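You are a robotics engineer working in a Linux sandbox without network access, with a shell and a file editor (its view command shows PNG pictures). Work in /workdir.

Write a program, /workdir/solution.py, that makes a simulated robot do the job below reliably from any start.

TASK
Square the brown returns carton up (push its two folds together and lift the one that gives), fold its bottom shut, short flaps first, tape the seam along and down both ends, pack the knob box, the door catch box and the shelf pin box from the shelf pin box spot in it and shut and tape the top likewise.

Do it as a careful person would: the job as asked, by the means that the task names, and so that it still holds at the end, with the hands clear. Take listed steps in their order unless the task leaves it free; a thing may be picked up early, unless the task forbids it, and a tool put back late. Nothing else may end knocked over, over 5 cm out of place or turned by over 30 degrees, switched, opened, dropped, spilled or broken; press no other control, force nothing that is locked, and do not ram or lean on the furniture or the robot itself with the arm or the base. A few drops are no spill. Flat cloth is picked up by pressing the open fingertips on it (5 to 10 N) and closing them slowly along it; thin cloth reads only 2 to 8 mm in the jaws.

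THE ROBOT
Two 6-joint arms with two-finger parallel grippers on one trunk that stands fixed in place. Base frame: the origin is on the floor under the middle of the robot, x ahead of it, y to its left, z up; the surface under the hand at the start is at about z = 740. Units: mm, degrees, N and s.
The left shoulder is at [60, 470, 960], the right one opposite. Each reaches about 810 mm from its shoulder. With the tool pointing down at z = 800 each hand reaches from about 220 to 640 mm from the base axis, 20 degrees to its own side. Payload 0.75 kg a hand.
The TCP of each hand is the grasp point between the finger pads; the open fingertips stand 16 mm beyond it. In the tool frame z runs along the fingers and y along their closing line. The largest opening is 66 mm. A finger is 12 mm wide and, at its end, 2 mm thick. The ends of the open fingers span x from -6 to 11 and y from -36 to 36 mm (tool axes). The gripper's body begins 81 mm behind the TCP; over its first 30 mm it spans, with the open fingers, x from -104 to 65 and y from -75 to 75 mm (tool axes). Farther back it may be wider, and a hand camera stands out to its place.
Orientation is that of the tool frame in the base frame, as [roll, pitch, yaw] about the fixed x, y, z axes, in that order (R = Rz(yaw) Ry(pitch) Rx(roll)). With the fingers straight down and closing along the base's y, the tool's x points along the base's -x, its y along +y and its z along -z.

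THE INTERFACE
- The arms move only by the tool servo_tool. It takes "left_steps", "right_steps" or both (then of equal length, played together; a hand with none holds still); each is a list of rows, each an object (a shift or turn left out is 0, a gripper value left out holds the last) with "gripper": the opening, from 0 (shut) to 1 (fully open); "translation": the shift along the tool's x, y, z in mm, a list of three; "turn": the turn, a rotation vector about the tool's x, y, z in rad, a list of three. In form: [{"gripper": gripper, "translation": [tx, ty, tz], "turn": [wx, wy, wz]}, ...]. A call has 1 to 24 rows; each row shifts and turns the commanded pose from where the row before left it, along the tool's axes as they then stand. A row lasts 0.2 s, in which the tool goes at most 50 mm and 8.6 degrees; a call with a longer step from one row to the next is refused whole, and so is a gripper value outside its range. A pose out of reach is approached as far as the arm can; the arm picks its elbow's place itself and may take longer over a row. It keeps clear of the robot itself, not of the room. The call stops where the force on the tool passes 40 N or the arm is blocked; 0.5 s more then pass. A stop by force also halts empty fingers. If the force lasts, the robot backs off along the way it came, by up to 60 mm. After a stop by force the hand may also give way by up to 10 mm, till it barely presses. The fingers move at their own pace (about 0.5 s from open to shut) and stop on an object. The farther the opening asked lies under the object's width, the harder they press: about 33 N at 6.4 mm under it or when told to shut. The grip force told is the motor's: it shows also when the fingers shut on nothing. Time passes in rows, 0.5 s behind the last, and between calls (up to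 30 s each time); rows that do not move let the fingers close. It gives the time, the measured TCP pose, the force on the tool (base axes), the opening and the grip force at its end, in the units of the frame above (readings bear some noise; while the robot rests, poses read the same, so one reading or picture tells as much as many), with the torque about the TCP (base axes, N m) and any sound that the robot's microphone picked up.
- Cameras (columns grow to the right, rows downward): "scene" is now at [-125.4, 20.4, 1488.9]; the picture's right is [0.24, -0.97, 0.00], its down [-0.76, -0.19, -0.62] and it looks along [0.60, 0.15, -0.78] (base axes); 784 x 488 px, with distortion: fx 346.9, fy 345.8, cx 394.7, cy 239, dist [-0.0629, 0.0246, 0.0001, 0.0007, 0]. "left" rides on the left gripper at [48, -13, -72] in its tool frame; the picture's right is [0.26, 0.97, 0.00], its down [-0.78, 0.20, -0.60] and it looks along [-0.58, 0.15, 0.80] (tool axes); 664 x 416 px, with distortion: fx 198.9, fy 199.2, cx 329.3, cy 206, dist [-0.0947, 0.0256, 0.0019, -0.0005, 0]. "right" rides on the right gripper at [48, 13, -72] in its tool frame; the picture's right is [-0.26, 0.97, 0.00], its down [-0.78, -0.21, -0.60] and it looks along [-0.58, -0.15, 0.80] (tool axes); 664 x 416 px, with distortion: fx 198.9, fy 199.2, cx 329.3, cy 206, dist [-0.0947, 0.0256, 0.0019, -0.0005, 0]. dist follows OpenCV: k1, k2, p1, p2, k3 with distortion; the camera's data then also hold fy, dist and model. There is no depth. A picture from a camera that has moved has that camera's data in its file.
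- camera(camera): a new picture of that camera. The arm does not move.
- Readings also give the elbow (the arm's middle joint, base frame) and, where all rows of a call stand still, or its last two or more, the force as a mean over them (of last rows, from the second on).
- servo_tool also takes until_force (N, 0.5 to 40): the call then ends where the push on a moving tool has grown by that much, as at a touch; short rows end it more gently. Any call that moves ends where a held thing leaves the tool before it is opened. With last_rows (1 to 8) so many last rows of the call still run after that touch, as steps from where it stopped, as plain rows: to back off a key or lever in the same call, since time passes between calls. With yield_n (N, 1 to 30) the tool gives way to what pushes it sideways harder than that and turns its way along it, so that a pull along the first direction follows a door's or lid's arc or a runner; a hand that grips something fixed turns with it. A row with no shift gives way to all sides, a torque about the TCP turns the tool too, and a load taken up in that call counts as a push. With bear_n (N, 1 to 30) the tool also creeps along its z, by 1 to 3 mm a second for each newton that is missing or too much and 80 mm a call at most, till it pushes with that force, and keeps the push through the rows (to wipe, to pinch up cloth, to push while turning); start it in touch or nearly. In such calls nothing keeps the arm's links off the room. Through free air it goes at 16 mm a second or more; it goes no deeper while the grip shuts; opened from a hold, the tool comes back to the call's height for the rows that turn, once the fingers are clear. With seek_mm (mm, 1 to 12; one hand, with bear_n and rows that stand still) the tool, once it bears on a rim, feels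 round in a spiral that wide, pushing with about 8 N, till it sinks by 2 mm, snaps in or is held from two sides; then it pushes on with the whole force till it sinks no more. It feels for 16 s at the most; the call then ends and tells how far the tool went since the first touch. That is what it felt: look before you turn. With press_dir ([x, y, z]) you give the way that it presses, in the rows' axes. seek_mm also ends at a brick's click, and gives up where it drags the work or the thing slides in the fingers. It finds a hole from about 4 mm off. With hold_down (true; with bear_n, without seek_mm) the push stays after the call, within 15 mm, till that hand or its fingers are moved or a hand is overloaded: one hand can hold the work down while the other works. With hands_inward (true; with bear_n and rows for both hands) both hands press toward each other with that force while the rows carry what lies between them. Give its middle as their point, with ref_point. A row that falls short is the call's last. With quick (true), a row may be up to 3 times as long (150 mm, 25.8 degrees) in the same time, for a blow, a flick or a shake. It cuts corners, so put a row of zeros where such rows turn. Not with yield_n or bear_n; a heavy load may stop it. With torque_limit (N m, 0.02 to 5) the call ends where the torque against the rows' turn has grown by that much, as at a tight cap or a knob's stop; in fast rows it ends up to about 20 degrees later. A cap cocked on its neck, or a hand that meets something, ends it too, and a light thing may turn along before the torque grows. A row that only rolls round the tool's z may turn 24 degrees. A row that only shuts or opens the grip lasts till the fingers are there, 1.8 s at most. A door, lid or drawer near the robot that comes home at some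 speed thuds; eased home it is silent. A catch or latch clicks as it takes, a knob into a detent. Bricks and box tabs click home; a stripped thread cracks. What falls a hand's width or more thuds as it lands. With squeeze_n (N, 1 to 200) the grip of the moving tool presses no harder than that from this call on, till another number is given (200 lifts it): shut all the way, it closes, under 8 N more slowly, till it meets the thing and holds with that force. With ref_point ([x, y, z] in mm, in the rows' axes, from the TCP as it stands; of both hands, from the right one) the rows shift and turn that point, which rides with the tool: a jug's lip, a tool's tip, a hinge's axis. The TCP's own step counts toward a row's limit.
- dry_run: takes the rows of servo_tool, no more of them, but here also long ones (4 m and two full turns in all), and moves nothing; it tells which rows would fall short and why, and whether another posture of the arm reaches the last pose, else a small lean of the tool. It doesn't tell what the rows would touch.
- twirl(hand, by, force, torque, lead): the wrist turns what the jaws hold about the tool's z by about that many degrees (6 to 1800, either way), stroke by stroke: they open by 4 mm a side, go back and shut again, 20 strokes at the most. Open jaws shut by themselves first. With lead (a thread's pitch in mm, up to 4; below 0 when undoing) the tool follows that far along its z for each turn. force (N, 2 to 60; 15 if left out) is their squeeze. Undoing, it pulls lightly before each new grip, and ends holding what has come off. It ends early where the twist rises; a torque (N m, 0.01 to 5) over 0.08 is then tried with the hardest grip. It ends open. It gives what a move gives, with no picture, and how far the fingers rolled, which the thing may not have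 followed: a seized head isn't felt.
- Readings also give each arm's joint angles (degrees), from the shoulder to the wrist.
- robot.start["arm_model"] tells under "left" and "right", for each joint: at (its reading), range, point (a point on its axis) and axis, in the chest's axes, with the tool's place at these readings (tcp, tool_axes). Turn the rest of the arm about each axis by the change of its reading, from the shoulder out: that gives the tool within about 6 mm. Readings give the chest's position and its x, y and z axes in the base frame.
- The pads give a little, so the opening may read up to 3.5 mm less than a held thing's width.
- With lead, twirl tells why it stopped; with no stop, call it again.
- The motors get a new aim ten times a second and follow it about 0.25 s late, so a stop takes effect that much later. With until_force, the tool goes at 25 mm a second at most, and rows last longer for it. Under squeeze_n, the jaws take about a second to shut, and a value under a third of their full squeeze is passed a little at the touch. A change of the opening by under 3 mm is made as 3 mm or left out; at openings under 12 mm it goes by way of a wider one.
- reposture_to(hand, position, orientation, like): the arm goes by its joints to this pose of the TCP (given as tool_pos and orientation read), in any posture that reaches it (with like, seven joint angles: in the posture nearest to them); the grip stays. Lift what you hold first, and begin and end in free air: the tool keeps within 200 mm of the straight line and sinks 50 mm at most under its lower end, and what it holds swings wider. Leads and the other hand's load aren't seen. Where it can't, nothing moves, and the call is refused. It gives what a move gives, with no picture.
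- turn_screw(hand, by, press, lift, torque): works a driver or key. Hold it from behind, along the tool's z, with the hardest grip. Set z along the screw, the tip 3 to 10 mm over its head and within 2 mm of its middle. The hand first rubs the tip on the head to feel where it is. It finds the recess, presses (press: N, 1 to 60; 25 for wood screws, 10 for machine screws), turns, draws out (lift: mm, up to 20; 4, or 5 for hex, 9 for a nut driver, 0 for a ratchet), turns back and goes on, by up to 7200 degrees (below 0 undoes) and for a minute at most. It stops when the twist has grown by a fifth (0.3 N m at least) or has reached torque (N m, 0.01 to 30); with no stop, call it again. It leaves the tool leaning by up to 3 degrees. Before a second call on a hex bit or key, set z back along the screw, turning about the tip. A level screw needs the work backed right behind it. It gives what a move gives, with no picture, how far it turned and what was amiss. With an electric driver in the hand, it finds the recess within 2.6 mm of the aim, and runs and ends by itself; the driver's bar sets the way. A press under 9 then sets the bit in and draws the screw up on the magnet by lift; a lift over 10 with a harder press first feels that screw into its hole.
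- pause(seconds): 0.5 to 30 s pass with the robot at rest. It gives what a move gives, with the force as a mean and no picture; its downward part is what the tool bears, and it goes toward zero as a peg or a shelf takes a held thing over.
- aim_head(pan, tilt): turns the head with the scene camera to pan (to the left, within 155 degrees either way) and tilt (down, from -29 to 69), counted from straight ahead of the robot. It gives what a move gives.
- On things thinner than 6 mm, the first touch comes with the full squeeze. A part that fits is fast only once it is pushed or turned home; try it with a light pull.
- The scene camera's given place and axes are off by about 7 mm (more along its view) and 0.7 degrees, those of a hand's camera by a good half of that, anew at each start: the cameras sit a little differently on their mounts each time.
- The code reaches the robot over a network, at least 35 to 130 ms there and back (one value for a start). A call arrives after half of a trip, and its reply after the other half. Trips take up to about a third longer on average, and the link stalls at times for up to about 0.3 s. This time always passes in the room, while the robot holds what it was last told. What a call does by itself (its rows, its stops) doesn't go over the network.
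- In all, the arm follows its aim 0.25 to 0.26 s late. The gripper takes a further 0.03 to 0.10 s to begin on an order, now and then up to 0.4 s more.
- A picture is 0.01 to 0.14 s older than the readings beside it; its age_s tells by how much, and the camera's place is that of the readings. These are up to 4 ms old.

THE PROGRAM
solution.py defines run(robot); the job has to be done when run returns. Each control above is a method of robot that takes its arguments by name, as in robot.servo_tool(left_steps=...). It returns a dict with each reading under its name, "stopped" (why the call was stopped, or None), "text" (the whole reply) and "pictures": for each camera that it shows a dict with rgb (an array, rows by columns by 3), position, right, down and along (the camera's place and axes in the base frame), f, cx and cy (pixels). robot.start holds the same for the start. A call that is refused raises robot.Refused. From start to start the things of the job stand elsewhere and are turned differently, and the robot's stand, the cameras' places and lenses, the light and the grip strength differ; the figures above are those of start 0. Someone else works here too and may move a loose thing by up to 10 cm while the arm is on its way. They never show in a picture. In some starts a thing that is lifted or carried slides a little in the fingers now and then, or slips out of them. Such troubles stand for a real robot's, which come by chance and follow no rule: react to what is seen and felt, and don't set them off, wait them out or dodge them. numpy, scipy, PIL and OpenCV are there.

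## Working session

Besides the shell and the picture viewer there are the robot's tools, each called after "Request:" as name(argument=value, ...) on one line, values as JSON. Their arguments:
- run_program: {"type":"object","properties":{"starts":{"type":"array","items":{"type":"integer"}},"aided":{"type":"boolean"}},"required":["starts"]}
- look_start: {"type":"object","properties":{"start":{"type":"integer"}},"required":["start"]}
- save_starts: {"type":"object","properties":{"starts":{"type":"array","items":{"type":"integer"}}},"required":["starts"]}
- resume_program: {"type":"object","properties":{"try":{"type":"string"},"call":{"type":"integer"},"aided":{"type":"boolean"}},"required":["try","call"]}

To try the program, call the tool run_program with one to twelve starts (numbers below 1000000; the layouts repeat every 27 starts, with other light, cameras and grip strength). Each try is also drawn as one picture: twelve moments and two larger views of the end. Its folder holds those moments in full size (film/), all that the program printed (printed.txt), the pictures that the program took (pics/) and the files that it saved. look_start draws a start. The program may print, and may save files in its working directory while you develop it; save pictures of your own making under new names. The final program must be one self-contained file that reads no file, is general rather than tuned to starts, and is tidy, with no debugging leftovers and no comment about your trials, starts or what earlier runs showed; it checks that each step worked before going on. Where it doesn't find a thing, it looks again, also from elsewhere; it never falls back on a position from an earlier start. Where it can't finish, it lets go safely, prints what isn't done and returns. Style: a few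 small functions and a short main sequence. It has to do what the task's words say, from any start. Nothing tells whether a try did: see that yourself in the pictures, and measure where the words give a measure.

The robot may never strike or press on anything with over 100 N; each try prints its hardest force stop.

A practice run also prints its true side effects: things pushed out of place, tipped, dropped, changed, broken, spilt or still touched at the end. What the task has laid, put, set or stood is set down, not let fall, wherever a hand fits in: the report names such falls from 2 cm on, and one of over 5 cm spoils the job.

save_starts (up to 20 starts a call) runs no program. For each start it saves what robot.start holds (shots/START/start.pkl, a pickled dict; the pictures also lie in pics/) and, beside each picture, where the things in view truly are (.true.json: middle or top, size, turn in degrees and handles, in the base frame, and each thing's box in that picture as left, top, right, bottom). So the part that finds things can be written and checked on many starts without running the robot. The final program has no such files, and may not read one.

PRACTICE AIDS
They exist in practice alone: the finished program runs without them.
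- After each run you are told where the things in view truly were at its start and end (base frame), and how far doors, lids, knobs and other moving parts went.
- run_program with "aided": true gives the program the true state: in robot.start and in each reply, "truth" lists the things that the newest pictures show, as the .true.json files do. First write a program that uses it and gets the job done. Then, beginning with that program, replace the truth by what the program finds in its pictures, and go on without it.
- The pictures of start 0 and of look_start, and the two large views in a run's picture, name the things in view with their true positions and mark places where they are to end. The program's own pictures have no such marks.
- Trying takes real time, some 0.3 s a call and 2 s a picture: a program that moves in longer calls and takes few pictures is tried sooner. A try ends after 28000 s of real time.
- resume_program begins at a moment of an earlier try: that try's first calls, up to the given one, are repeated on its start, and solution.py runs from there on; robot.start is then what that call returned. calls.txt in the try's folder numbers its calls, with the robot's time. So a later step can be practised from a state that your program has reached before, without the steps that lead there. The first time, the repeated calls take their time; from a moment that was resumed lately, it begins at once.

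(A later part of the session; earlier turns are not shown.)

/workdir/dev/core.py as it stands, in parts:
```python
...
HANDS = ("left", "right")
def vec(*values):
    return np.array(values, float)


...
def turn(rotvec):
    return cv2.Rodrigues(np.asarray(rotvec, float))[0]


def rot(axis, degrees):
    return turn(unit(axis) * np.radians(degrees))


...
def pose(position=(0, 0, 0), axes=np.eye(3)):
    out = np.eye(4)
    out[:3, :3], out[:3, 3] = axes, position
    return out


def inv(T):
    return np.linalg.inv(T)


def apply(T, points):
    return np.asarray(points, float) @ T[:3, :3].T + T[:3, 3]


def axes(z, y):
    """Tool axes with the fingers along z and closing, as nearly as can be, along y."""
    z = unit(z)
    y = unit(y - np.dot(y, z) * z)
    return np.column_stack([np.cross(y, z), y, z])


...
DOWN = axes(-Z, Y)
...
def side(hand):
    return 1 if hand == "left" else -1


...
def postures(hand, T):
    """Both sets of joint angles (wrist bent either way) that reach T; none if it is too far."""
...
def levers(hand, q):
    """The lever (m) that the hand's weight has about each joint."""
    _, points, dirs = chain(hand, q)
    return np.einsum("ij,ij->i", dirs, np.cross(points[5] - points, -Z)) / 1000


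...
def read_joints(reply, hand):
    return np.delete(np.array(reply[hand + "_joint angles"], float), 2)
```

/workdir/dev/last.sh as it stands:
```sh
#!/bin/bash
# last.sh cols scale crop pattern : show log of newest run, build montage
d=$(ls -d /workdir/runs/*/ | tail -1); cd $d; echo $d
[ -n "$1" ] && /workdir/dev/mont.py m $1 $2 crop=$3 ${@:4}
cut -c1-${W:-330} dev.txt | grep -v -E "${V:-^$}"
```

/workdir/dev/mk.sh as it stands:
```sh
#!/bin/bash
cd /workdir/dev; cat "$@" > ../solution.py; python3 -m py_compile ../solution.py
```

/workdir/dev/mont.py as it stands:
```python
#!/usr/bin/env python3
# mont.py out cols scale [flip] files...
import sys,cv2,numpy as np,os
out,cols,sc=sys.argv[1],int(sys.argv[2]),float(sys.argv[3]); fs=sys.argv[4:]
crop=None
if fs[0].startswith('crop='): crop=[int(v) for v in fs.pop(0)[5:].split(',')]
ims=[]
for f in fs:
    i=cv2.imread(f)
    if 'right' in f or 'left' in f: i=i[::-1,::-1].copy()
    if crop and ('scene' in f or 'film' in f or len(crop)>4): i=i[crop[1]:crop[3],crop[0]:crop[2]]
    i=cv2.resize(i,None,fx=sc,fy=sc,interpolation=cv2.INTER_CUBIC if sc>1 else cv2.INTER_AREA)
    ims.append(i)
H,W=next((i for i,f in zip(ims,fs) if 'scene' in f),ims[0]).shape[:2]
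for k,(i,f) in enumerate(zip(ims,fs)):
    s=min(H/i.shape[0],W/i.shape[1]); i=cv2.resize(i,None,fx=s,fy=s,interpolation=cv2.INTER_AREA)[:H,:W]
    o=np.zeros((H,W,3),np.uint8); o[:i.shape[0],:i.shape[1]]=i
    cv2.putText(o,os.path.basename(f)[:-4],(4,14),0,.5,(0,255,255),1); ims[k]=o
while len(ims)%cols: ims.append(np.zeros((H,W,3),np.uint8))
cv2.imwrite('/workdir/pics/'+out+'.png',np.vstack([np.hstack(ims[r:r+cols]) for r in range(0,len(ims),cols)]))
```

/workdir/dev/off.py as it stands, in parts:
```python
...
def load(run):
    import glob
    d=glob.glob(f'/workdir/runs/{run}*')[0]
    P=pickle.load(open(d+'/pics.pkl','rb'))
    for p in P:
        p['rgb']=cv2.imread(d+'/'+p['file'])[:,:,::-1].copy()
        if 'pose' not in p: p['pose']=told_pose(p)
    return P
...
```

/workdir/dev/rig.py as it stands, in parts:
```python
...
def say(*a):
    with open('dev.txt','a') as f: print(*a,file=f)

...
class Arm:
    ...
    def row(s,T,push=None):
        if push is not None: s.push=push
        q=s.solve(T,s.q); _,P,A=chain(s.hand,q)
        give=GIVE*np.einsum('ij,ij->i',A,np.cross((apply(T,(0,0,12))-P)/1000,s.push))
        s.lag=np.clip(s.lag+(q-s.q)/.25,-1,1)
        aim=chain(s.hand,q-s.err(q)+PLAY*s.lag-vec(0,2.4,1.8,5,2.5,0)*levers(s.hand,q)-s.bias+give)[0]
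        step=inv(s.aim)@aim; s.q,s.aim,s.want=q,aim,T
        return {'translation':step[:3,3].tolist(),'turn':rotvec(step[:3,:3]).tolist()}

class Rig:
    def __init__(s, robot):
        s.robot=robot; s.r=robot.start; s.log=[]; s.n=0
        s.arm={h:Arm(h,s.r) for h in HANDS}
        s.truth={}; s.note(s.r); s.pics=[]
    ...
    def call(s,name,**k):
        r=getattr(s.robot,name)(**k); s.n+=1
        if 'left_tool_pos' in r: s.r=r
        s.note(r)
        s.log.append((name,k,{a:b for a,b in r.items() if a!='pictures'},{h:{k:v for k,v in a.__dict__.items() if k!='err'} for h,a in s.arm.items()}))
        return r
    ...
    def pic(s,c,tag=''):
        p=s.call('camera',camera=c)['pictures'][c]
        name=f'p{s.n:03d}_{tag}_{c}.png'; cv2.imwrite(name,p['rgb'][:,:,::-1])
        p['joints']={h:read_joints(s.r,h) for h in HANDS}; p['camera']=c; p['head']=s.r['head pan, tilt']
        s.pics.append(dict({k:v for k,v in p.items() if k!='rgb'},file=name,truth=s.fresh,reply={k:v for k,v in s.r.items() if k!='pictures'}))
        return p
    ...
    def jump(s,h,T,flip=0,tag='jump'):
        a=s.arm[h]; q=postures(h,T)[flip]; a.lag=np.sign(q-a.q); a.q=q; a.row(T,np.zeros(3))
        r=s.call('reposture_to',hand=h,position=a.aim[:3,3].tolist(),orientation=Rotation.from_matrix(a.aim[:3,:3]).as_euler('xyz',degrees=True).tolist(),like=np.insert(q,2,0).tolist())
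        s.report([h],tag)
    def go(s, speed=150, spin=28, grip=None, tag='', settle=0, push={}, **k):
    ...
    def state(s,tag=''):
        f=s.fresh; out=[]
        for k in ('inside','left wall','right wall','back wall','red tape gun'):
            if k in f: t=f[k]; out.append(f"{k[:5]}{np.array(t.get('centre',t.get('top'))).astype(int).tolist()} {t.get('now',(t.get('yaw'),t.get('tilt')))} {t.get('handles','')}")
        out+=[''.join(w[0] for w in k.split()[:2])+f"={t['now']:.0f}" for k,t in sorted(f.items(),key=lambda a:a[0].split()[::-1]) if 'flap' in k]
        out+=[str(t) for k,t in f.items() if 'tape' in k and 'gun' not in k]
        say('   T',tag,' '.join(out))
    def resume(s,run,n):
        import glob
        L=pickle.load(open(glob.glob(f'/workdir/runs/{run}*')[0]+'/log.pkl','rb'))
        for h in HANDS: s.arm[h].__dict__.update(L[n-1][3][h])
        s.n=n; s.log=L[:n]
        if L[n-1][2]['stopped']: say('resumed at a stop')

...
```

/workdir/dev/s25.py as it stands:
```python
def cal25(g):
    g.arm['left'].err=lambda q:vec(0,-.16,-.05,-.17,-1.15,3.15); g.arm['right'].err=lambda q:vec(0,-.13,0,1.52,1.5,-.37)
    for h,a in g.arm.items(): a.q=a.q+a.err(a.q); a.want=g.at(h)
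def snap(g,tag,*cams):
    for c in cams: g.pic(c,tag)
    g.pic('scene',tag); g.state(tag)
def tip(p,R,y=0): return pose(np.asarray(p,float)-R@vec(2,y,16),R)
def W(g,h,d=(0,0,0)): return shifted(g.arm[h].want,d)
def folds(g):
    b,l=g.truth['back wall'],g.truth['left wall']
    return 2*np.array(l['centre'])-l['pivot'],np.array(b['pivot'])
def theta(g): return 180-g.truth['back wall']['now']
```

```bash
cd /workdir/dev; W=190 V=' back r| up r' ./last.sh 4 0.8 190,110,590,370 'p*one*' 'p*fl*' 'p*bk1*'
```

```text
/workdir/runs/017_start25/
   T s left [385, 125, 831] 90.2  right[386, -119, 829] 90.2  back [385, 3, 916] 89.9  red t[420, -550, 769] (10.0, 0) [[331.0, -583.0, 769.0]] bb=0 fb=0 lb=0 rb=0 bt=0 lt=0 rt=0
#55 t75.9 rad r p[ 387 -120  930] e[-0.2  2.6  0.8] a[ 0.3  0.1 -0.3] F[-7 -6  8] g0.0 q[42 20 89 11 60 38]
#56 t77.6  l p[389 238 833] e[-1.  -0.2 -1.1] a[-0.1  0.5  0.1] F[ 7 -2 -5] g0.0 q[ 15  22 122  69  48 -42]
   T one left [385, 123, 829] 89.1  right[386, -120, 829] 89.1  back [385, 0, 915] 90.9  bb=0 fb=-0 lb=0 rb=0 bt=0 lt=0 rt=0
#58 t78.5 92 r p[ 387 -114  929] e[-0.1  2.9  0.5] a[-0.  0. -0.] F[-6 -7 12] g0.0 q[43 21 88 11 60 38]
   T  left [385, 127, 829] 91.4  right[386, -117, 829] 91.4  back [385, 7, 915] 88.6  bb=0 fb=-0 lb=0 rb=0 bt=0 lt=0 rt=0
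#59 t79.4 95 r p[ 387 -104  929] e[-0.3  4.   1.1] a[ 0.2 -0.1  0.1] F[-6 -6 12] g0.0 q[44 22 86 11 60 39]
   T  left [385, 132, 828] 94.7  right[386, -112, 829] 94.7  back [385, 17, 915] 85.3  bb=0 fb=-0 lb=0 rb=0 bt=0 lt=0 rt=0
#60 t80.6 100 r p[387 -90 928] e[-0.8  4.   1.5] a[0.2 0.  0.1] F[-5 -5 11] g0.0 q[45 24 83 11 61 41]
   T  left [385, 139, 827] 99.7  right[386, -104, 828] 99.7  back [385, 32, 913] 80.3  bb=0 fb=-0 lb=0 rb=0 bt=0 lt=0 rt=0
#61 t81.3 rad r p[ 388 -121  930] e[0.  1.5 0.8] a[0.1 0.2 0.1] F[6 5 8] g0.0 q[42 20 89 11 60 37]
[338. 123. 829.]
#62 t83.7 jump l p[272 167 835] e[-1.1  0.  -2.3] a[ 0.   0.3 -0.1] F[ 2 -1  4] g0.0 q[  30   24  143  113   60 -169]
#63 t85.3 fl30 l p[275 109 834] e[-1.   2.4 -3.5] a[ 0.7  0.1 -0.6] F[-2  5 -6] g0.0 q[  49   24  142  150   53 -175]
   T fl30 left [378, 120, 829] 88.2  right[388, -123, 829] 88.2  back [383, -4, 915] 91.8  red t[420, -550, 769] (10.0, 0) [[331.0, -583.0, 769.0]] bb=0 fb=0 lb=22 rb=0 bt=0 lt=0 rt=0
#65 t86.7 bk30 l p[275 139 837] e[ 2.5 -1.9 -0.9] a[-0.2  0.4  0.3] F[-5  2  4] g0.0 q[  35   25  139  118   58 -167]
   T bk30 left [378, 120, 829] 88.1  right[388, -124, 829] 88.1  back [383, -5, 915] 91.9  red t[420, -550, 769] (10.0, 0) [[331.0, -583.0, 769.0]] bb=0 fb=0 lb=7 rb=0 bt=0 lt=0 rt=0
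Traceback (most recent call last):
  File "solution.py", line 228, in run
    try: main(g)
         ~~~~^^^
  File "solution.py", line 263, in main
    g.go(left=[fl(a) for a in range(0,top+1,10)],speed=80,tag=f'fl{top}'); snap(g,f'fl{top}')
    ~~~~^^^^^^^^^^^^^^^^^^^^^^^^^^^^^^^^^^^^^^^^^^^^^^^^^^^^^^^^^^^^^^^^^
  File "solution.py", line 191, in go
    rows=[s.arm[h].row(*T) for T in seq[h][a:a+24]]
          ~~~~~~~~~~~~^^^^
  File "solution.py", line 143, in row
    q=s.solve(T,s.q); _,P,A=chain(s.hand,q)
  File "solution.py", line 139, in solve
    if room(c)<1 or np.abs(c-q).max()>100: raise Unreach(f'{s.hand} {T[:3,3]} {q} {c}')
                                           ^^^^^^^^^^^^^^^^^^^^^^^^^^^^^^^^^^^^^^^^^^^^
<run_path>.Unreach: left [280.5  96.9 837.6] [  49.    23.4  141.7  151.4   51.6 -172.2] [  53.3   23.7  140.7  162.6   50.  -174.9]
[ WARN:0@0.024] global loadsave.cpp:275 findDecoder imread_('p*bk1*'): can't open/read file: check file path/integrity
Traceback (most recent call last):
  File "/workdir/dev/mont.py", line 12, in <module>
    i=cv2.resize(i,None,fx=sc,fy=sc,interpolation=cv2.INTER_CUBIC if sc>1 else cv2.INTER_AREA)
cv2.error: OpenCV(4.12.0) /io/opencv/modules/imgproc/src/resize.cpp:4208: error: (-215:Assertion failed) !ssize.empty() in function 'resize'
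```

```bash
cd /workdir/dev; cat > e9.py <<'E'
def main(g):
    cal25(g); g.resume('015',53); snap(g,'s')
    def arc(th,t=15,rad=8,tan=0,out=0):
        c,s=np.cos(np.radians(th)),np.sin(np.radians(th))
        return dict(right=tip((385.5,By-(170+out)*c,744+(170+out)*s),rot(X,t)@DOWN,2),push={'right':rad*vec(0,c,-s)+tan*vec(0,s,c)})
    By=-118
    g.go(**arc(90,tan=1),tag='rad')
    g.go(left=[W(g,'left',(0,25,20)),W(g,'left',(0,100,80))],push={'left':vec(0,0,0)}); snap(g,'one')
    H=np.array(g.truth['left bottom flap']['pivot']); say(H)
    def fl(a,r=65,off=4):
        c,s=np.cos(np.radians(a)),np.sin(np.radians(a)); n=vec(-s,c,0)
        return tip(H+r*vec(-c,-s,0)+off*n,rot(Z,min(a,110)*.55)@rot(X,-80)@DOWN)
    g.jump('left',fl(0,off=30))
    for top in (30,60,90,110,130):
        g.go(left=[fl(a) for a in range(0,top+1,10)],speed=80,tag=f'fl{top}'); snap(g,f'fl{top}')
        g.go(left=[fl(a) for a in range(top,-1,-10)],speed=80,tag=f'bk{top}'); snap(g,f'bk{top}')
        if top==60:
            g.call('pause',seconds=20); g.state('20s')
            g.go(left=[fl(a) for a in range(0,top+1,10)],speed=80); g.call('pause',seconds=20); g.state('held')
            g.go(left=[fl(a) for a in range(top,-1,-10)],speed=80); g.state('back')
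    g.go(left=fl(0,off=90))
    g.go(**arc(80,rad=3),speed=20,tag='80'); g.state()
    g.go(**arc(75,rad=0,out=5),speed=20,tag='75'); g.state()
    g.go(**arc(65,rad=0,out=35),speed=20,tag='65'); g.call('pause',seconds=10); snap(g,'rest')
E
./mk.sh core.py rig.py s25.py e9.py
```

```text
(no output)
```

Request:
resume_program(try="015_start25", call=53, aided=true)

```text
start 25: the program ran to its end; ended at 83 s after 9 calls; force stops 0; side effects: returns right is still touched; returns back is still touched; picture: runs/018_start25/film.png
truly, at the start (base frame, mm): knob box middle [308.0, 162.0, 759.0], turned 34.0 degrees; brown returns carton inside top [365.0, -105.0, 828.0], turned -90.0 degrees; door catch box middle [406.0, 102.0, 755.0], turned 98.0 degrees; shelf pin box middle [520.0, 120.0, 757.0], turned -81.0 degrees; brown returns carton back wall middle [410.0, -275.0, 752.0], turned to 178.0 degrees (shut 90.0, open 0.0); brown returns carton back bottom flap middle [316.0, -275.0, 752.0], turned to 0.0 degrees (shut 90.0, open 0.0); brown returns carton back top flap middle [504.0, -275.0, 752.0], turned to 0.0 degrees (shut 90.0, open 0.0); brown returns carton left wall middle [410.0, -70.0, 749.0], turned to 2.0 degrees (shut 90.0, open 0.0); brown returns carton front bottom flap middle [316.0, -105.0, 742.0], turned to 0.0 degrees (shut 90.0, open 0.0); brown returns carton front top flap middle [504.0, -105.0, 742.0], turned to 0.0 degrees (shut 90.0, open 0.0); brown returns carton left bottom flap middle [320.0, -70.0, 749.0], turned to 0.0 degrees (shut 90.0, open 0.0); brown returns carton left top flap middle [500.0, -70.0, 749.0], turned to 0.0 degrees (shut 90.0, open 0.0); red tape gun middle [420.0, -550.0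, 769.0], turned 10.0 degrees; carton leaflet middle [780.0, -190.0, 873.0], turned -90.0 degrees
truly, at the end (base frame, mm): brown returns carton middle [385.0, 3.0, 742.0], turned -89.0 degrees; knob box middle [282.0, 351.0, 759.0], turned -91.0 degrees; door catch box middle [379.0, 355.0, 755.0], turned 90.0 degrees; shelf pin box middle [474.0, 357.0, 757.0], turned -90.0 degrees; brown returns carton left bottom flap middle [294.0, 116.0, 829.0], turned to 8.4 degrees (shut 90.0, open 0.0); brown returns carton right wall middle [386.0, -121.0, 829.0], turned to 88.7 degrees (shut 90.0, open 0.0); brown returns carton left wall middle [384.0, 123.0, 829.0], turned to 88.7 degrees (shut 90.0, open 0.0); brown returns carton back wall middle [385.0, -1.0, 915.0], turned to 91.3 degrees (shut 90.0, open 0.0); brown returns carton right top flap middle [476.0, -120.0, 828.0], turned to 0.0 degrees (shut 90.0, open 0.0); brown returns carton right bottom flap middle [297.0, -122.0, 828.0], turned to 0.0 degrees (shut 90.0, open 0.0); brown returns carton back top flap middle [479.0, 0.0, 915.0], turned to 0.0 degrees (shut 90.0, open 0.0); brown returns carton back bottom flap middle [291.0, -2.0, 915.0], turned to 0.0 degrees (shut 90.0, open 0.0); brown returns carton front bottom flap middle [291.0, 2.0, 742.0], turned to 0.0 degrees (shut 90.0, open 0.0); brown returns carton left top flap middle [474.0, 124.0, 829.0], turned to 0.0 degrees (shut 90.0, open 0.0); carton leaflet middle [780.0, -190.0, 873.0], turned -90.0 degrees; red tape gun middle [420.0, -550.0, 769.0], turned 10.0 degrees
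truly, parts that move: brown returns carton back wall turns from 90 (shut) to 0 (open) degrees: 178 at the start, 89.8 to 178 on the way, 91.3 at the end; brown returns carton back bottom flap turns from 90 (shut) to 0 (open) degrees: 0 at the start, 0 to 0 on the way, 0 at the end; brown returns carton back top flap turns from 90 (shut) to 0 (open) degrees: 0 at the start, 0 to 0 on the way, 0 at the end; brown returns carton left wall turns from 90 (shut) to 0 (open) degrees: 2 at the start, 2 to 90.2 on the way, 88.7 at the end; brown returns carton front bottom flap turns from 90 (shut) to 0 (open) degrees: 0 at the start, 0 to 0 on the way, 0 at the end; brown returns carton front top flap turns from 90 (shut) to 0 (open) degrees: 0 at the start, 0 to 0 on the way, 0 at the end; brown returns carton left bottom flap turns from 90 (shut) to 0 (open) degrees: 0 at the start, 0 to 24.1 on the way, 8.4 at the end; brown returns carton left top flap turns from 90 (shut) to 0 (open) degrees: 0 at the start, 0 to 0 on the way, 0 at the end
EXC
```

```bash
cd /workdir/dev; sed -i "s/,'back wall','red tape gun'):/,'back wall')+(('red tape gun',) if s.gun else ()):/; s/s.robot=robot;/s.gun=0; s.robot=robot;/" rig.py; W=190 V=' back r| up r' ./last.sh 3 1 190,110,590,370 'p*one*' 'p*fl90*' 'p*fl130*' 'p*bk90*' 'p*bk130*' 'p*rest*' | sed 's/red t.*\]\]//'
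```

```text
/workdir/runs/018_start25/
   T s left [385, 125, 831] 90.2  right[386, -119, 829] 90.2  back [385, 3, 916] 89.8   bb=0 fb=0 lb=0 rb=0 bt=0 lt=0 rt=0
#55 t75.9 rad r p[ 387 -122  929] e[-0.3  2.4  0.5] a[ 0.2  0.2 -0.3] F[-7 -6  8] g0.0 q[42 20 89 11 60 38]
#56 t77.6  l p[389 237 833] e[-0.7 -1.  -0.7] a[-0.2  0.4 -0. ] F[ 7 -2 -5] g0.0 q[ 16  22 122  69  48 -42]
   T one left [385, 123, 829] 88.8  right[386, -121, 829] 88.8  back [385, -1, 915] 91.2   bb=0 fb=0 lb=0 rb=0 bt=0 lt=0 rt=0
[338. 123. 829.]
#58 t79.4 jump l p[273 169 830] e[-1.6  0.6 -1.7] a[ 0.2  0.5 -0.2] F[ 4 -1  2] g0.0 q[ 26  37 141 115  80 -91]
#59 t81.0 fl30 l p[276 112 827] e[-0.7  2.4 -5.1] a[ 0.4  0.5 -0. ] F[ 2  2 -4] g0.0 q[ 46  37 142 153  80 -92]
   T fl30 left [385, 123, 829] 88.7  right[386, -121, 829] 88.7  back [385, -1, 915] 91.3   bb=0 fb=0 lb=24 rb=0 bt=0 lt=0 rt=0
#61 t82.5 bk30 l p[275 143 829] e[ 0.4  0.6 -2.8] a[0.1 0.3 0.2] F[-5  2  4] g0.0 q[ 31  37 139 121  79 -89]
   T bk30 left [384, 123, 829] 88.7  right[386, -121, 829] 88.7  back [385, -1, 915] 91.3   bb=0 fb=0 lb=8 rb=0 bt=0 lt=0 rt=0
Traceback (most recent call last):
  File "solution.py", line 228, in run
    try: main(g)
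         ~~~~^^^
  File "solution.py", line 259, in main
    g.go(left=[fl(a) for a in range(0,top+1,10)],speed=80,tag=f'fl{top}'); snap(g,f'fl{top}')
    ~~~~^^^^^^^^^^^^^^^^^^^^^^^^^^^^^^^^^^^^^^^^^^^^^^^^^^^^^^^^^^^^^^^^^
  File "solution.py", line 191, in go
    rows=[s.arm[h].row(*T) for T in seq[h][a:a+24]]
          ~~~~~~~~~~~~^^^^
  File "solution.py", line 143, in row
    q=s.solve(T,s.q); _,P,A=chain(s.hand,q)
  File "solution.py", line 139, in solve
    if room(c)<1 or np.abs(c-q).max()>100: raise Unreach(f'{s.hand} {T[:3,3]} {q} {c}')
                                           ^^^^^^^^^^^^^^^^^^^^^^^^^^^^^^^^^^^^^^^^^^^^
<run_path>.Unreach: left [295.1  83.  831.8] [ 56.3  36.5 139.7 173.7  76.2 -89.6] [  60.    36.7  137.7 -176.9   74.4  -90.3]
[ WARN:0@0.017] global loadsave.cpp:275 findDecoder imread_('p*fl90*'): can't open/read file: check file path/integrity
Traceback (most recent call last):
  File "/workdir/dev/mont.py", line 12, in <module>
    i=cv2.resize(i,None,fx=sc,fy=sc,interpolation=cv2.INTER_CUBIC if sc>1 else cv2.INTER_AREA)
cv2.error: OpenCV(4.12.0) /io/opencv/modules/imgproc/src/resize.cpp:4208: error: (-215:Assertion failed) !ssize.empty() in function 'resize'
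```

View /workdir/pics/m.png

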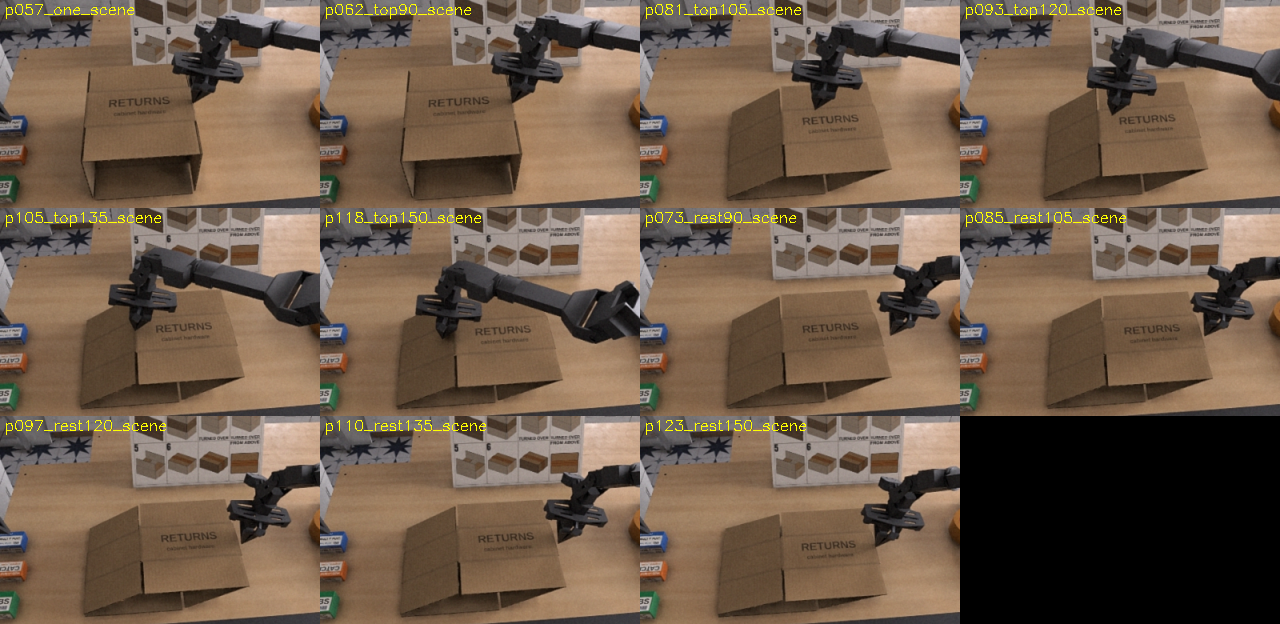

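```bash
cd /workdir/dev; cat > dry.py <<'E'
#!/usr/bin/env python3
# dry.py run call : play solution.py against a robot that only follows its commands
import sys,pickle,glob,os,copy
os.makedirs('/tmp/dry',exist_ok=True); os.chdir('/tmp/dry')
for f in glob.glob('*'): os.remove(f)
S={}; exec(compile(open('/workdir/solution.py').read(),'/workdir/solution.py','exec'),S); globals().update({k:v for k,v in S.items() if not k.startswith('__')})
L=pickle.load(open(glob.glob(f'/workdir/runs/{sys.argv[1]}*')[0]+'/log.pkl','rb'))
class Fake:
    class Refused(Exception): pass
    def __init__(s):
        n=int(sys.argv[2]); s.start=copy.deepcopy(next(l[2] for l in L[:n][::-1] if 'left_tool_pos' in l[2])); s.r=dict(s.start)
        tr={}
        for l in L[:n]: tr.update({t['name']:t for t in l[2].get('truth') or []})
        s.r['truth']=list(tr.values()); s.r['stopped']=None
        s.T={h:L[n-1][3][h]['aim'] for h in HANDS}; s.q={h:read_joints(s.r,h) for h in HANDS}
    def put(s,h,T,q):
        c=postures(h,T)
        if not c: print('aim out of reach',h,T[:3,3]); s.T[h]=T; return
        s.T[h]=T; s.q[h]=q=min(c,key=lambda a:np.abs(a-q).sum()); s.r[h+'_joint angles']=np.insert(q+vec(0,2.4,1.8,5,2.5,0)*levers(h,q),2,0)
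    def servo_tool(s,**k):
        for h in HANDS:
            for w in k.get(h+'_steps',[]): s.put(h,s.T[h]@pose(w.get('translation',(0,0,0)),turn(w.get('turn',(0,0,0)))),s.q[h])
        return dict(s.r)
    def reposture_to(s,hand,position,orientation,like):
        s.put(hand,pose(position,Rotation.from_euler('xyz',orientation,degrees=True).as_matrix()),np.delete(like,2)); return dict(s.r)
    def camera(s,camera): return dict(s.r,pictures={camera:dict(rgb=np.zeros((4,4,3),np.uint8))})
    def pause(s,**k): return dict(s.r)
    aim_head=pause
S['run'](Fake())
t=open('dev.txt').read().splitlines()
if len(sys.argv)>3:
    import re
    for l in t:
        if l.startswith('#'): print(re.sub(r' e\[.*\] g\S+| t\S+','',l,count=2))
if any('Traceback' in l for l in t): print('\n'.join([l for l in t if l.startswith('#')][-1:]+[l[:200] for l in t[t.index('Traceback (most recent call last):'):] if '^^' not in l][3:5]+t[-1:])); sys.exit(1)
print('dry ok')
E
chmod +x dry.py; sed -i 's/rot(Z,min(a,110)\*.55)@rot(X,-80)@DOWN/rot(Z,min(a,110)*.45)@rot(X,-80)@DOWN/; s/g.jump(.left.,fl(0,off=30))/g.jump("left",fl(0,off=120),flip=1); g.go(left=fl(0,off=30))/' e9.py; ./mk.sh core.py rig.py s25.py e9.py; ./dry.py 015 53 v
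```

```text
#55 rad r p[ 384 -124  912] q[42 22 90 11 60 37]
#56  l p[388 239 839] q[ 15  21 123  69  48 -42]
#58 jump l p[270 262 831] q[  3  37 146 -86 -79  85]
#59  l p[275 170 828] q[ 26  37 141 -65 -77  90]
#60 fl30 l p[275 114 829] q[ 44  36 142 -32 -76  88]
#62 bk30 l p[276 145 827] q[ 31  37 138 -60 -76  91]
#64 fl60 l p[296  85 827] q[ 55  37 137  -8 -73  87]
#66 bk60 l p[277 145 831] q[ 31  37 138 -60 -76  91]
#69  l p[296  85 827] q[ 55  37 137  -8 -73  87]
#71  l p[277 145 831] q[ 31  37 138 -60 -76  91]
#72 fl90 l p[325  72 826] q[ 61  38 132  12 -68  84]
#74 bk90 l p[279 144 837] q[ 31  36 139 -60 -76  91]
#76 fl110 l p[345  73 826] q[ 63  39 128  24 -66  81]
#78 bk110 l p[279 144 837] q[ 31  36 139 -60 -76  91]
#80 fl130 l p[367  85 826] q[ 59  39 128  20 -66  83]
#82 bk130 l p[279 144 837] q[ 31  36 139 -60 -76  91]
#84  l p[274 232 839] q[ 11  35 146 -79 -79  86]
#85 80 r p[ 386 -156  928] q[39 16 96 12 58 33]
#86 75 r p[ 387 -171  933] q[37 14 98 13 57 31]
#87 65 r p[ 385 -213  949] q[ 32   9 102  13  60  26]
dry ok
```

Request:
resume_program(try="015_start25", call=53, aided=true)

```text
start 25: the program ran to its end; ended at 172 s after 36 calls; force stops 0; side effects: rt catches on the floor; rt knobs is still touched; rt catches was dropped, not set down; door catch box was let fall 70 cm into its place; picture: runs/019_start25/film.png
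truly, at the start (base frame, mm): knob box middle [308.0, 162.0, 759.0], turned 34.0 degrees; brown returns carton inside top [365.0, -105.0, 828.0], turned -90.0 degrees; door catch box middle [406.0, 102.0, 755.0], turned 98.0 degrees; shelf pin box middle [520.0, 120.0, 757.0], turned -81.0 degrees; brown returns carton back wall middle [410.0, -275.0, 752.0], turned to 178.0 degrees (shut 90.0, open 0.0); brown returns carton back bottom flap middle [316.0, -275.0, 752.0], turned to 0.0 degrees (shut 90.0, open 0.0); brown returns carton back top flap middle [504.0, -275.0, 752.0], turned to 0.0 degrees (shut 90.0, open 0.0); brown returns carton left wall middle [410.0, -70.0, 749.0], turned to 2.0 degrees (shut 90.0, open 0.0); brown returns carton front bottom flap middle [316.0, -105.0, 742.0], turned to 0.0 degrees (shut 90.0, open 0.0); brown returns carton front top flap middle [504.0, -105.0, 742.0], turned to 0.0 degrees (shut 90.0, open 0.0); brown returns carton left bottom flap middle [320.0, -70.0, 749.0], turned to 0.0 degrees (shut 90.0, open 0.0); brown returns carton left top flap middle [500.0, -70.0, 749.0], turned to 0.0 degrees (shut 90.0, open 0.0); red tape gun middle [420.0, -550.0, 769.0], turned 10.0 degrees; carton leaflet middle [780.0, -190.0, 873.0], turned -90.0 degrees
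truly, at the end (base frame, mm): brown returns carton middle [440.0, -8.0, 745.0], turned -113.0 degrees; knob box middle [202.0, 341.0, 759.0], turned -90.0 degrees; shelf pin box middle [474.0, 357.0, 757.0], turned -90.0 degrees; brown returns carton right wall middle [390.0, -139.0, 829.0], turned to 77.6 degrees (shut 90.0, open 0.0); brown returns carton right top flap middle [473.0, -173.0, 824.0], turned to 0.0 degrees (shut 90.0, open 0.0); brown returns carton back wall middle [435.0, -45.0, 914.0], turned to 102.4 degrees (shut 90.0, open 0.0); brown returns carton right bottom flap middle [307.0, -104.0, 834.0], turned to 0.0 degrees (shut 90.0, open 0.0); brown returns carton back top flap middle [521.0, -81.0, 909.0], turned to 0.0 degrees (shut 90.0, open 0.0); brown returns carton left bottom flap middle [399.0, 94.0, 829.0], turned to 37.2 degrees (shut 90.0, open 0.0); brown returns carton back bottom flap middle [348.0, -9.0, 918.0], turned to 1.6 degrees (shut 90.0, open 0.0); brown returns carton front bottom flap middle [353.0, 28.0, 745.0], turned to -7.0 degrees (shut 90.0, open 0.0); brown returns carton left wall middle [484.0, 86.0, 830.0], turned to 77.6 degrees (shut 90.0, open 0.0); brown returns carton left top flap middle [567.0, 51.0, 825.0], turned to 0.0 degrees (shut 90.0, open 0.0); red tape gun middle [420.0, -550.0, 769.0], turned 10.0 degrees; carton leaflet middle [780.0, -190.0, 873.0], turned -90.0 degrees
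truly, parts that move: brown returns carton back wall turns from 90 (shut) to 0 (open) degrees: 178 at the start, 89.6 to 178 on the way, 102.4 at the end; brown returns carton back bottom flap turns from 90 (shut) to 0 (open) degrees: 0 at the start, -0.9 to 1.8 on the way, 1.6 at the end; brown returns carton back top flap turns from 90 (shut) to 0 (open) degrees: 0 at the start, 0 to 0 on the way, 0 at the end; brown returns carton left wall turns from 90 (shut) to 0 (open) degrees: 2 at the start, 2 to 90.4 on the way, 77.6 at the end; brown returns carton front bottom flap turns from 90 (shut) to 0 (open) degrees: 0 at the start, -7 to 1.3 on the way, -7 at the end; brown returns carton front top flap turns from 90 (shut) to 0 (open) degrees: 0 at the start, 0 to 3.2 on the way, 3.2 at the end; brown returns carton left bottom flap turns from 90 (shut) to 0 (open) degrees: 0 at the start, 0 to 76.5 on the way, 37.2 at the end; brown returns carton left top flap turns from 90 (shut) to 0 (open) degrees: 0 at the start, 0 to 0 on the way, 0 at the end
```

```bash
cd /workdir/dev; W=190 V=' back r| up r' ./last.sh 3 1 190,110,590,370 'p*one*' 'p*fl90*' 'p*fl130*' 'p*bk90*' 'p*bk130*' 'p*rest*' | sed 's/red t.*\]\]//'
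```

```text
/workdir/runs/019_start25/
   T s left [385, 125, 831] 90.2  right[386, -119, 829] 90.2  back [385, 3, 916] 89.8  bb=0 fb=0 lb=0 rb=0 bt=0 lt=0 rt=0
#55 t75.9 rad r p[ 387 -122  929] e[-0.3  2.4  0.5] a[ 0.2  0.2 -0.3] F[-7 -6  8] g0.0 q[42 20 89 11 60 38]
#56 t77.6  l p[389 237 833] e[-0.8 -0.3 -0.4] a[-0.2  0.4  0.1] F[ 7 -2 -5] g0.0 q[ 15  22 122  69  48 -42]
   T one left [385, 123, 829] 88.8  right[386, -121, 829] 88.8  back [385, -1, 915] 91.2  bb=0 fb=0 lb=0 rb=0 bt=0 lt=0 rt=0
[338. 123. 829.]
#58 t81.5 jump l p[288 260 833] e[13.1  1.   1.6] a[-0.3 -5.9  1.2] F[22 -8 -2] g0.0 q[  4  36 145 -84 -79  80]
#59 t82.6  l p[276 170 831] e[ 0.9  1.7 -0.6] a[-0.4  0.6  0.3] F[-4  5 13] g0.0 q[ 26  37 141 -64 -78  89]
#60 t84.3 fl30 l p[280 114 831] e[ 2.4  4.1 -1. ] a[0.1 0.2 0.3] F[2 8 7] g0.0 q[ 44  37 141 -33 -77  88]
   T fl30 left [385, 123, 829] 88.8  right[386, -121, 829] 88.8  back [386, 0, 915] 91.2  bb=0 fb=0 lb=24 rb=0 bt=0 lt=0 rt=0
#62 t85.7 bk30 l p[276 143 832] e[ 0.6 -0.1  0.1] a[-0.1  0.3  0.3] F[-4  1  9] g0.0 q[ 31  37 139 -59 -76  91]
   T bk30 left [381, 123, 829] 88.9  right[387, -121, 829] 88.9  back [384, -1, 915] 91.1  bb=0 fb=0 lb=8 rb=0 bt=0 lt=0 rt=0
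#64 t87.9 fl60 l p[297  86 831] e[ 0.1  2.2 -0.7] a[ 0.  -0.1 -0.1] F[-7 17 20] g0.0 q[ 55  37 138  -8 -74  88]
   T fl60 left [383, 120, 829] 89.7  right[388, -123, 829] 89.7  back [385, -2, 915] 90.3  bb=0 fb=0 lb=54 rb=0 bt=0 lt=0 rt=0
#66 t89.9 bk60 l p[276 142 831] e[ 1.  -0.6 -0.6] a[-0.   0.1  0.4] F[-5  2  2] g0.0 q[ 31  37 139 -59 -76  91]
   T bk60 left [383, 120, 829] 89.8  right[388, -123, 829] 89.8  back [385, -2, 915] 90.2  bb=0 fb=0 lb=25 rb=0 bt=0 lt=0 rt=0
   T 20s left [383, 121, 829] 90.1  right[388, -123, 829] 90.1  back [385, -1, 915] 89.9  bb=0 fb=0 lb=25 rb=0 bt=0 lt=0 rt=0
#69 t112.5  l p[297  85 829] e[ 0.   1.1 -2.9] a[ 0.2  0.3 -0.2] F[-5  9  6] g0.0 q[ 55  37 138  -8 -73  88]
   T held left [383, 120, 829] 89.9  right[389, -123, 829] 89.9  back [386, -1, 915] 90.1  bb=0 fb=0 lb=56 rb=0 bt=0 lt=0 rt=0
#71 t135.0  l p[274 144 828] e[-0.6  1.2 -3.7] a[0.2 0.7 0.5] F[-4  1 -1] g0.0 q[ 31  37 139 -59 -77  91]
   T back left [383, 120, 829] 89.9  right[389, -123, 829] 89.9  back [386, -1, 915] 90.1  bb=0 fb=0 lb=32 rb=0 bt=0 lt=0 rt=0
#72 t137.6 fl90 l p[323  72 828] e[-2.7  0.7 -4.2] a[ 0.4  0.5 -0.1] F[-6 10  5] g0.0 q[ 61  38 132  12 -68  85]
   T fl90 left [394, 120, 830] 90.4  right[389, -123, 829] 90.4  back [391, -1, 916] 89.6  bb=-1 fb=0 lb=76 rb=0 bt=0 lt=0 rt=0
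#74 t140.2 bk90 l p[276 142 833] e[ 1.1 -0.6  1.5] a[-0.2  0.1  0.2] F[-4  2 -1] g0.0 q[ 31  37 139 -59 -76  91]
   T bk90 left [394, 120, 829] 90.1  right[389, -123, 829] 90.1  back [391, -1, 915] 89.9  bb=-1 fb=0 lb=37 rb=0 bt=0 lt=0 rt=0
#76 t143.3 fl110 l p[343  74 830] e[-3.3  1.3 -2. ] a[-0.6  0.9 -0.1] F[-10  16   8] g0.0 q[ 64  39 129  24 -67  83]
   T fl110 left [427, 112, 829] 88.5  right[399, -130, 829] 88.5  back [413, -11, 915] 91.5  bb=2 fb=0 lb=70 rb=0 bt=0 lt=0 rt=0
#78 t146.3 bk110 l p[277 142 835] e[ 1.8 -0.3  2.7] a[-0.4 -0.2  0.5] F[-3  1  1] g0.0 q[ 31  36 139 -59 -77  91]
   T bk110 left [424, 116, 830] 90.0  right[397, -127, 830] 90.1  back [409, -5, 916] 90.0  bb=2 fb=1 lb=37 rb=0 bt=0 lt=0 rt=0
#80 t149.8 fl130 l p[364  82 831] e[-1.8 -0.3 -0.9] a[ 0.4  0.3 -0.4] F[-4  3  5] g0.0 q[ 59  38 128  20 -66  82]
   T fl130 left [487, 105, 829] 90.0  right[393, -120, 829] 90.0  back [440, -7, 915] 90.0  bb=2 fb=1 lb=46 rb=0 bt=0 ft=0 lt=0 rt=0
#82 t153.3 bk130 l p[276 143 834] e[ 1.3 -0.1  2.1] a[-0.2  0.1  0.2] F[-4  3 -1] g0.0 q[ 31  36 139 -59 -76  91]
   T bk130 left [487, 105, 829] 90.0  right[393, -120, 829] 90.0  back [440, -7, 915] 90.0  bb=2 fb=1 lb=37 rb=0 bt=0 ft=0 lt=0 rt=0
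#84 t154.5  l p[276 229 834] e[0.9 0.3 2. ] a[-0.2  0.   0.3] F[ 4 -1 -7] g0.0 q[ 12  36 145 -78 -79  86]
#85 t156.7 80 r p[ 387 -152  928] e[-0.4  1.8  1.8] a[0.  0.2 0.2] F[7 7 4] g0.0 q[39 17 95 12 58 33]
   T  left [484, 91, 830] 80.4  right[390, -134, 829] 80.4  back [435, -36, 915] 99.6  bb=2 fb=-5 lb=37 rb=0 bt=0 ft=2 lt=0 rt=0
#86 t158.0 75 r p[ 388 -169  925] e[ 0.6 -0.  -2.5] a[-0.   0.3  0. ] F[9 7 0] g0.0 q[37 15 98 13 58 31]
   T  left [484, 86, 830] 77.6  right[390, -139, 829] 77.6  back [435, -45, 914] 102.4  bb=2 fb=-7 lb=37 rb=0 bt=0 ft=3 lt=0 rt=0
#87 t161.0 65 r p[ 387 -211  944] e[-0.6 -0.  -0.6] a[-0.1  0.2  0.1] F[8 6 0] g0.0 q[ 32  10 102  13  60  27]
   T rest left [484, 86, 830] 77.6  right[390, -139, 829] 77.6  back [435, -45, 914] 102.4  bb=2 fb=-7 lb=37 rb=0 bt=0 lt=0 rt=0
```

```bash
cd /workdir/dev; cat off.py; cat >> s25.py <<'E'
def campose(g,h,eye,target,up):
    p=g.robot.start['pictures'][h] if 0 else None
    s=side(h); C=pose((48,-13*s,-72),Rotation.from_matrix(np.column_stack([(.26*s,.97,0),(-.78,.205*s,-.6),(-.58,.15*s,.8)])).as_matrix())
    return pose(eye,axes(np.subtract(target,eye),up))@inv(C)
E
cat > e10.py <<'E'
def main(g):
    cal25(g); g.resume('008',32); g.gun=1; snap(g,'s')
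    t=g.truth['red tape gun']; G=pose(t['centre'],rot(Z,t['yaw'])); h=np.array(t['handles'][0])
    g.jump('left',pose((350,300,1000),DOWN))
    g.call('aim_head',pan=-40,tilt=48)
    for i,(eye,tg,up) in enumerate((((-60,0,200),(-60,0,0),X),((30,0,200),(30,0,0),X),((110,0,170),(110,0,0),X),((110,110,130),(110,0,0),Z),((110,-120,130),(110,0,0),Z))):
        g.jump('right',campose(g,'right',apply(G,eye),apply(G,tg),G[:3,:3]@up))
        if i==0: g.go(right=W(g,'right'),grip=1,settle=2)
        g.pic('right',f'v{i}')
    R=rot(Z,t['yaw']+10)@DOWN; d=-R[:,0]
    g.jump('right',pose(h+90*Z,R)); g.go(right=pose(h-4*Z,R),speed=80); snap(g,'pre','right')
    g.go(right=W(g,'right'),grip=0,settle=4,squeeze_n=200); snap(g,'shut','right')
    g.go(right=W(g,'right',(0,0,30)),speed=30); snap(g,'up1','right')
    g.go(right=W(g,'right',(0,0,70)),speed=60); snap(g,'up2','right')
    g.go(right=W(g,'right',(0,0,-40)),speed=30); snap(g,'dn','right')
E
./mk.sh core.py rig.py s25.py e10.py; ./dry.py 008 32 v
```

```text
import sys,os
for f in ('core.py','cam.py','rig.py'): exec(open('/workdir/dev/'+f).read())
def load(run):
    import glob
    d=glob.glob(f'/workdir/runs/{run}*')[0]
    P=pickle.load(open(d+'/pics.pkl','rb'))
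    for p in P:
        p['rgb']=cv2.imread(d+'/'+p['file'])[:,:,::-1].copy()
        if 'pose' not in p: p['pose']=told_pose(p)
    return P
def shot(s):
    p=pickle.load(open(f'/workdir/shots/{s}/start.pkl','rb'))['pictures']['scene']; p['pose']=told_pose(p); return p
def topview(p,z=740,xr=(100,1000),yr=(-900,650),mm=3,grid=100):
    xs=np.arange(xr[1],xr[0],-mm); ys=np.arange(yr[1],yr[0],-mm)
    G=np.stack([*np.meshgrid(xs,ys,indexing='ij'),np.full((len(xs),len(ys)),z)],-1)
    uv=project(p,G).astype(np.float32); im=cv2.remap(p['rgb'],uv[...,0],uv[...,1],cv2.INTER_CUBIC)[:,:,::-1].copy()
    if grid:
      for x in range(-1000,1100,grid):
        for y in range(-1000,1000,grid):
            cv2.circle(im,(int(round((yr[1]-y)/mm)),int(round((xr[1]-x)/mm))),2 if (x,y)==(400,0) else 1,(255,0,0),-1)
    return im
def sheet(ims,cols,name='m'):
    ims=list(ims)
    while len(ims)%cols: ims.append(0*ims[0])
    cv2.imwrite(f'/workdir/pics/{name}.png',np.vstack([np.hstack(ims[r:r+cols]) for r in range(0,len(ims),cols)]))
#34 jump l p[ 351  301 1009] q[ 30  -4 105   0  79  27]
#36 jump r p[ 355 -563  887] q[-10  23 102 -13  89 -31]
#37  r p[ 355 -563  887] q[-10  23 102 -13  89 -31]
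#39 jump r p[ 447 -544  876] q[ -6  39  75 -11 101 -29]
#41 jump r p[ 524 -529  845] q[ -4  61  40 -11 115 -30]
#43 jump r p[ 518 -474  836] q[ 1 29 93 -5 56 69]
#45 jump r p[ 539 -594  826] q[ -17   39   76    4   66 -134]
#47 jump r p[ 329 -584  862] q[-23   1 130  -2  47 -42]
#48  r p[ 324 -582  758] q[-23  19 134  -2  27 -42]
#51  r p[ 324 -582  758] q[-23  19 134  -2  27 -42]
#54  r p[ 335 -586  801] q[-23  11 132  -2  34 -42]
#57  r p[ 334 -586  872] q[-23   0 129  -2  49 -42]
#60  r p[ 325 -582  818] q[-23   8 132  -2  39 -42]
dry ok
```

Request:
resume_program(try="008_start25", call=32, aided=true)

```text
start 25: the program ran to its end; ended at 83 s after 30 calls; force stops 0; side effects: returns gun is still touched; picture: runs/020_start25/film.png
truly, at the start (base frame, mm): knob box middle [308.0, 162.0, 759.0], turned 34.0 degrees; brown returns carton inside top [365.0, -105.0, 828.0], turned -90.0 degrees; door catch box middle [406.0, 102.0, 755.0], turned 98.0 degrees; shelf pin box middle [520.0, 120.0, 757.0], turned -81.0 degrees; brown returns carton back wall middle [410.0, -275.0, 752.0], turned to 178.0 degrees (shut 90.0, open 0.0); brown returns carton back bottom flap middle [316.0, -275.0, 752.0], turned to 0.0 degrees (shut 90.0, open 0.0); brown returns carton back top flap middle [504.0, -275.0, 752.0], turned to 0.0 degrees (shut 90.0, open 0.0); brown returns carton left wall middle [410.0, -70.0, 749.0], turned to 2.0 degrees (shut 90.0, open 0.0); brown returns carton front bottom flap middle [316.0, -105.0, 742.0], turned to 0.0 degrees (shut 90.0, open 0.0); brown returns carton front top flap middle [504.0, -105.0, 742.0], turned to 0.0 degrees (shut 90.0, open 0.0); brown returns carton left bottom flap middle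 [320.0, -70.0, 749.0], turned to 0.0 degrees (shut 90.0, open 0.0); brown returns carton left top flap middle [500.0, -70.0, 749.0], turned to 0.0 degrees (shut 90.0, open 0.0); red tape gun middle [420.0, -550.0, 769.0], turned 10.0 degrees; carton leaflet middle [780.0, -190.0, 873.0], turned -90.0 degrees
truly, at the end (base frame, mm): brown returns carton middle [387.0, 95.0, 742.0], turned -91.0 degrees; knob box middle [282.0, 351.0, 759.0], turned -91.0 degrees; brown returns carton inside top [342.0, 95.0, 828.0], turned -91.0 degrees; door catch box middle [379.0, 355.0, 755.0], turned 90.0 degrees; shelf pin box middle [474.0, 357.0, 757.0], turned -90.0 degrees; red tape gun middle [417.0, -541.0, 802.0], turned 18.0 degrees; brown returns carton left wall middle [387.0, 130.0, 749.0], turned to 2.0 degrees (shut 90.0, open 0.0); brown returns carton left bottom flap middle [297.0, 131.0, 749.0], turned to 0.0 degrees (shut 90.0, open 0.0); brown returns carton left top flap middle [477.0, 129.0, 749.0], turned to 0.0 degrees (shut 90.0, open 0.0); brown returns carton front bottom flap middle [293.0, 96.0, 742.0], turned to 0.0 degrees (shut 90.0, open 0.0); brown returns carton front top flap middle [481.0, 94.0, 742.0], turned to 0.0 degrees (shut 90.0, open 0.0)
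truly, parts that move: brown returns carton back wall turns from 90 (shut) to 0 (open) degrees: 178 at the start, 178 to 178 on the way, 178 at the end; brown returns carton back bottom flap turns from 90 (shut) to 0 (open) degrees: 0 at the start, 0 to 0 on the way, 0 at the end; brown returns carton back top flap turns from 90 (shut) to 0 (open) degrees: 0 at the start, 0 to 0 on the way, 0 at the end; brown returns carton left wall turns from 90 (shut) to 0 (open) degrees: 2 at the start, 2 to 2 on the way, 2 at the end; brown returns carton front bottom flap turns from 90 (shut) to 0 (open) degrees: 0 at the start, 0 to 0 on the way, 0 at the end; brown returns carton front top flap turns from 90 (shut) to 0 (open) degrees: 0 at the start, 0 to 0 on the way, 0 at the end; brown returns carton left bottom flap turns from 90 (shut) to 0 (open) degrees: 0 at the start, 0 to 0 on the way, 0 at the end; brown returns carton left top flap turns from 90 (shut) to 0 (open) degrees: 0 at the start, 0 to 0 on the way, 0 at the end
```

```bash
cd /workdir/dev; W=250 ./last.sh 2 1 0,0,784,488 'p*v[0234]*' 'p*up2*' | sed 's/insid.*red t//; s/bb=.*//'
```

```text
/workdir/runs/020_start25/
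   T s [420, -550, 769] (10.0, 0) [[331.0, -583.0, 769.0]] 
#34 t58.0 jump l p[ 352  300 1001] e[ 1.6 -0.3  1.3] a[-0.5 -0.2 -0.1] F[ 0  0 -5] g0.0 q[ 30  -3 105   0  79  27]
#36 t61.2 jump r p[ 356 -561  880] e[-1.5  0.2 -2. ] a[0.1 0.2 0.2] F[ 9 -1 -4] g0.0 q[-10  24 101 -13  89 -31]
#37 t62.8  r p[ 354 -562  881] e[-3.6 -0.7 -0.4] a[0.1 0.9 0.3] F[ 4  0 -4] g65.5 q[-10  24 101 -13  90 -31]
#39 t64.1 jump r p[ 447 -545  881] e[ 0.1  0.7 -0.2] a[0.  0.  0.1] F[-11   2   1] g65.5 q[ -6  38  75 -11 101 -30]
#41 t65.6 jump r p[ 525 -531  852] e[-0.4  0.8  0. ] a[-0.   0.2  0.1] F[-18   0   0] g65.5 q[ -4  60  40 -11 115 -30]
#43 t67.7 jump r p[ 518 -475  827] e[-0.5  0.6 -3. ] a[0.1 0.2 0.1] F[11  0 -4] g65.5 q[ 1 31 92 -6 56 68]
#45 t71.2 jump r p[ 541 -593  832] e[ 0.9 -0.4 -0.4] a[ 0.1 -0.   0.2] F[-12   3  -1] g65.5 q[ -17   39   77    4   66 -134]
#47 t73.2 jump r p[ 331 -583  859] e[ 0.5 -0.2  0.1] a[-0.2 -0.   0.1] F[ 8 -3 -2] g65.5 q[-22   2 130  -2  47 -42]
#48 t74.9  r p[ 328 -584  764] e[-3.5 -0.7 -1. ] a[-0.3  0.5 -0.5] F[ 2 -1  4] g65.5 q[-23  18 134  -2  27 -41]
   T pre [420, -550, 769] (10.0, 0) [[331.0, -583.0, 769.0]] fb=0 lb=0 ft=0 lt=0
#51 t77.0  r p[ 327 -583  763] e[-3.9  0.4 -2.3] a[ 0.1  0.5 -0.6] F[1 0 5] g23.2 q[-23  18 134  -2  27 -42]
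   T shut [420, -551, 769] (11.0, 0) [[332.0, -586.0, 769.0]] fb=0 lb=0 ft=0 lt=0
#54 t78.7  r p[ 329 -584  794] e[-1.7 -0.9 -1.5] a[ 0.1  0.3 -0.8] F[  0   0 -10] g22.3 q[-23  13 133  -2  33 -42]
   T up1 [420, -544, 784] (15.0, 10) [[336.0, -585.0, 799.0]] fb=0 lb=0 ft=0 lt=0
#57 t80.7  r p[ 331 -585  864] e[-0.3 -1.6 -0.9] a[-0.2  0.4 -0.1] F[  0  -1 -10] g21.8 q[-23   2 129  -2  48 -42]
   T up2 [414, -541, 826] (19.0, 26) [[340.0, -585.0, 868.0]] fb=0 lb=0 ft=0 lt=0
#60 t82.8  r p[ 329 -584  823] e[-1.9 -1.1 -2.1] a[-0.   0.3 -0.1] F[0 0 4] g22.0 q[-23   8 132  -2  40 -42]
   T dn [417, -541, 802] (18.0, 15) [[337.0, -585.0, 827.0]] fb=0 lb=0 ft=0 lt=0
```

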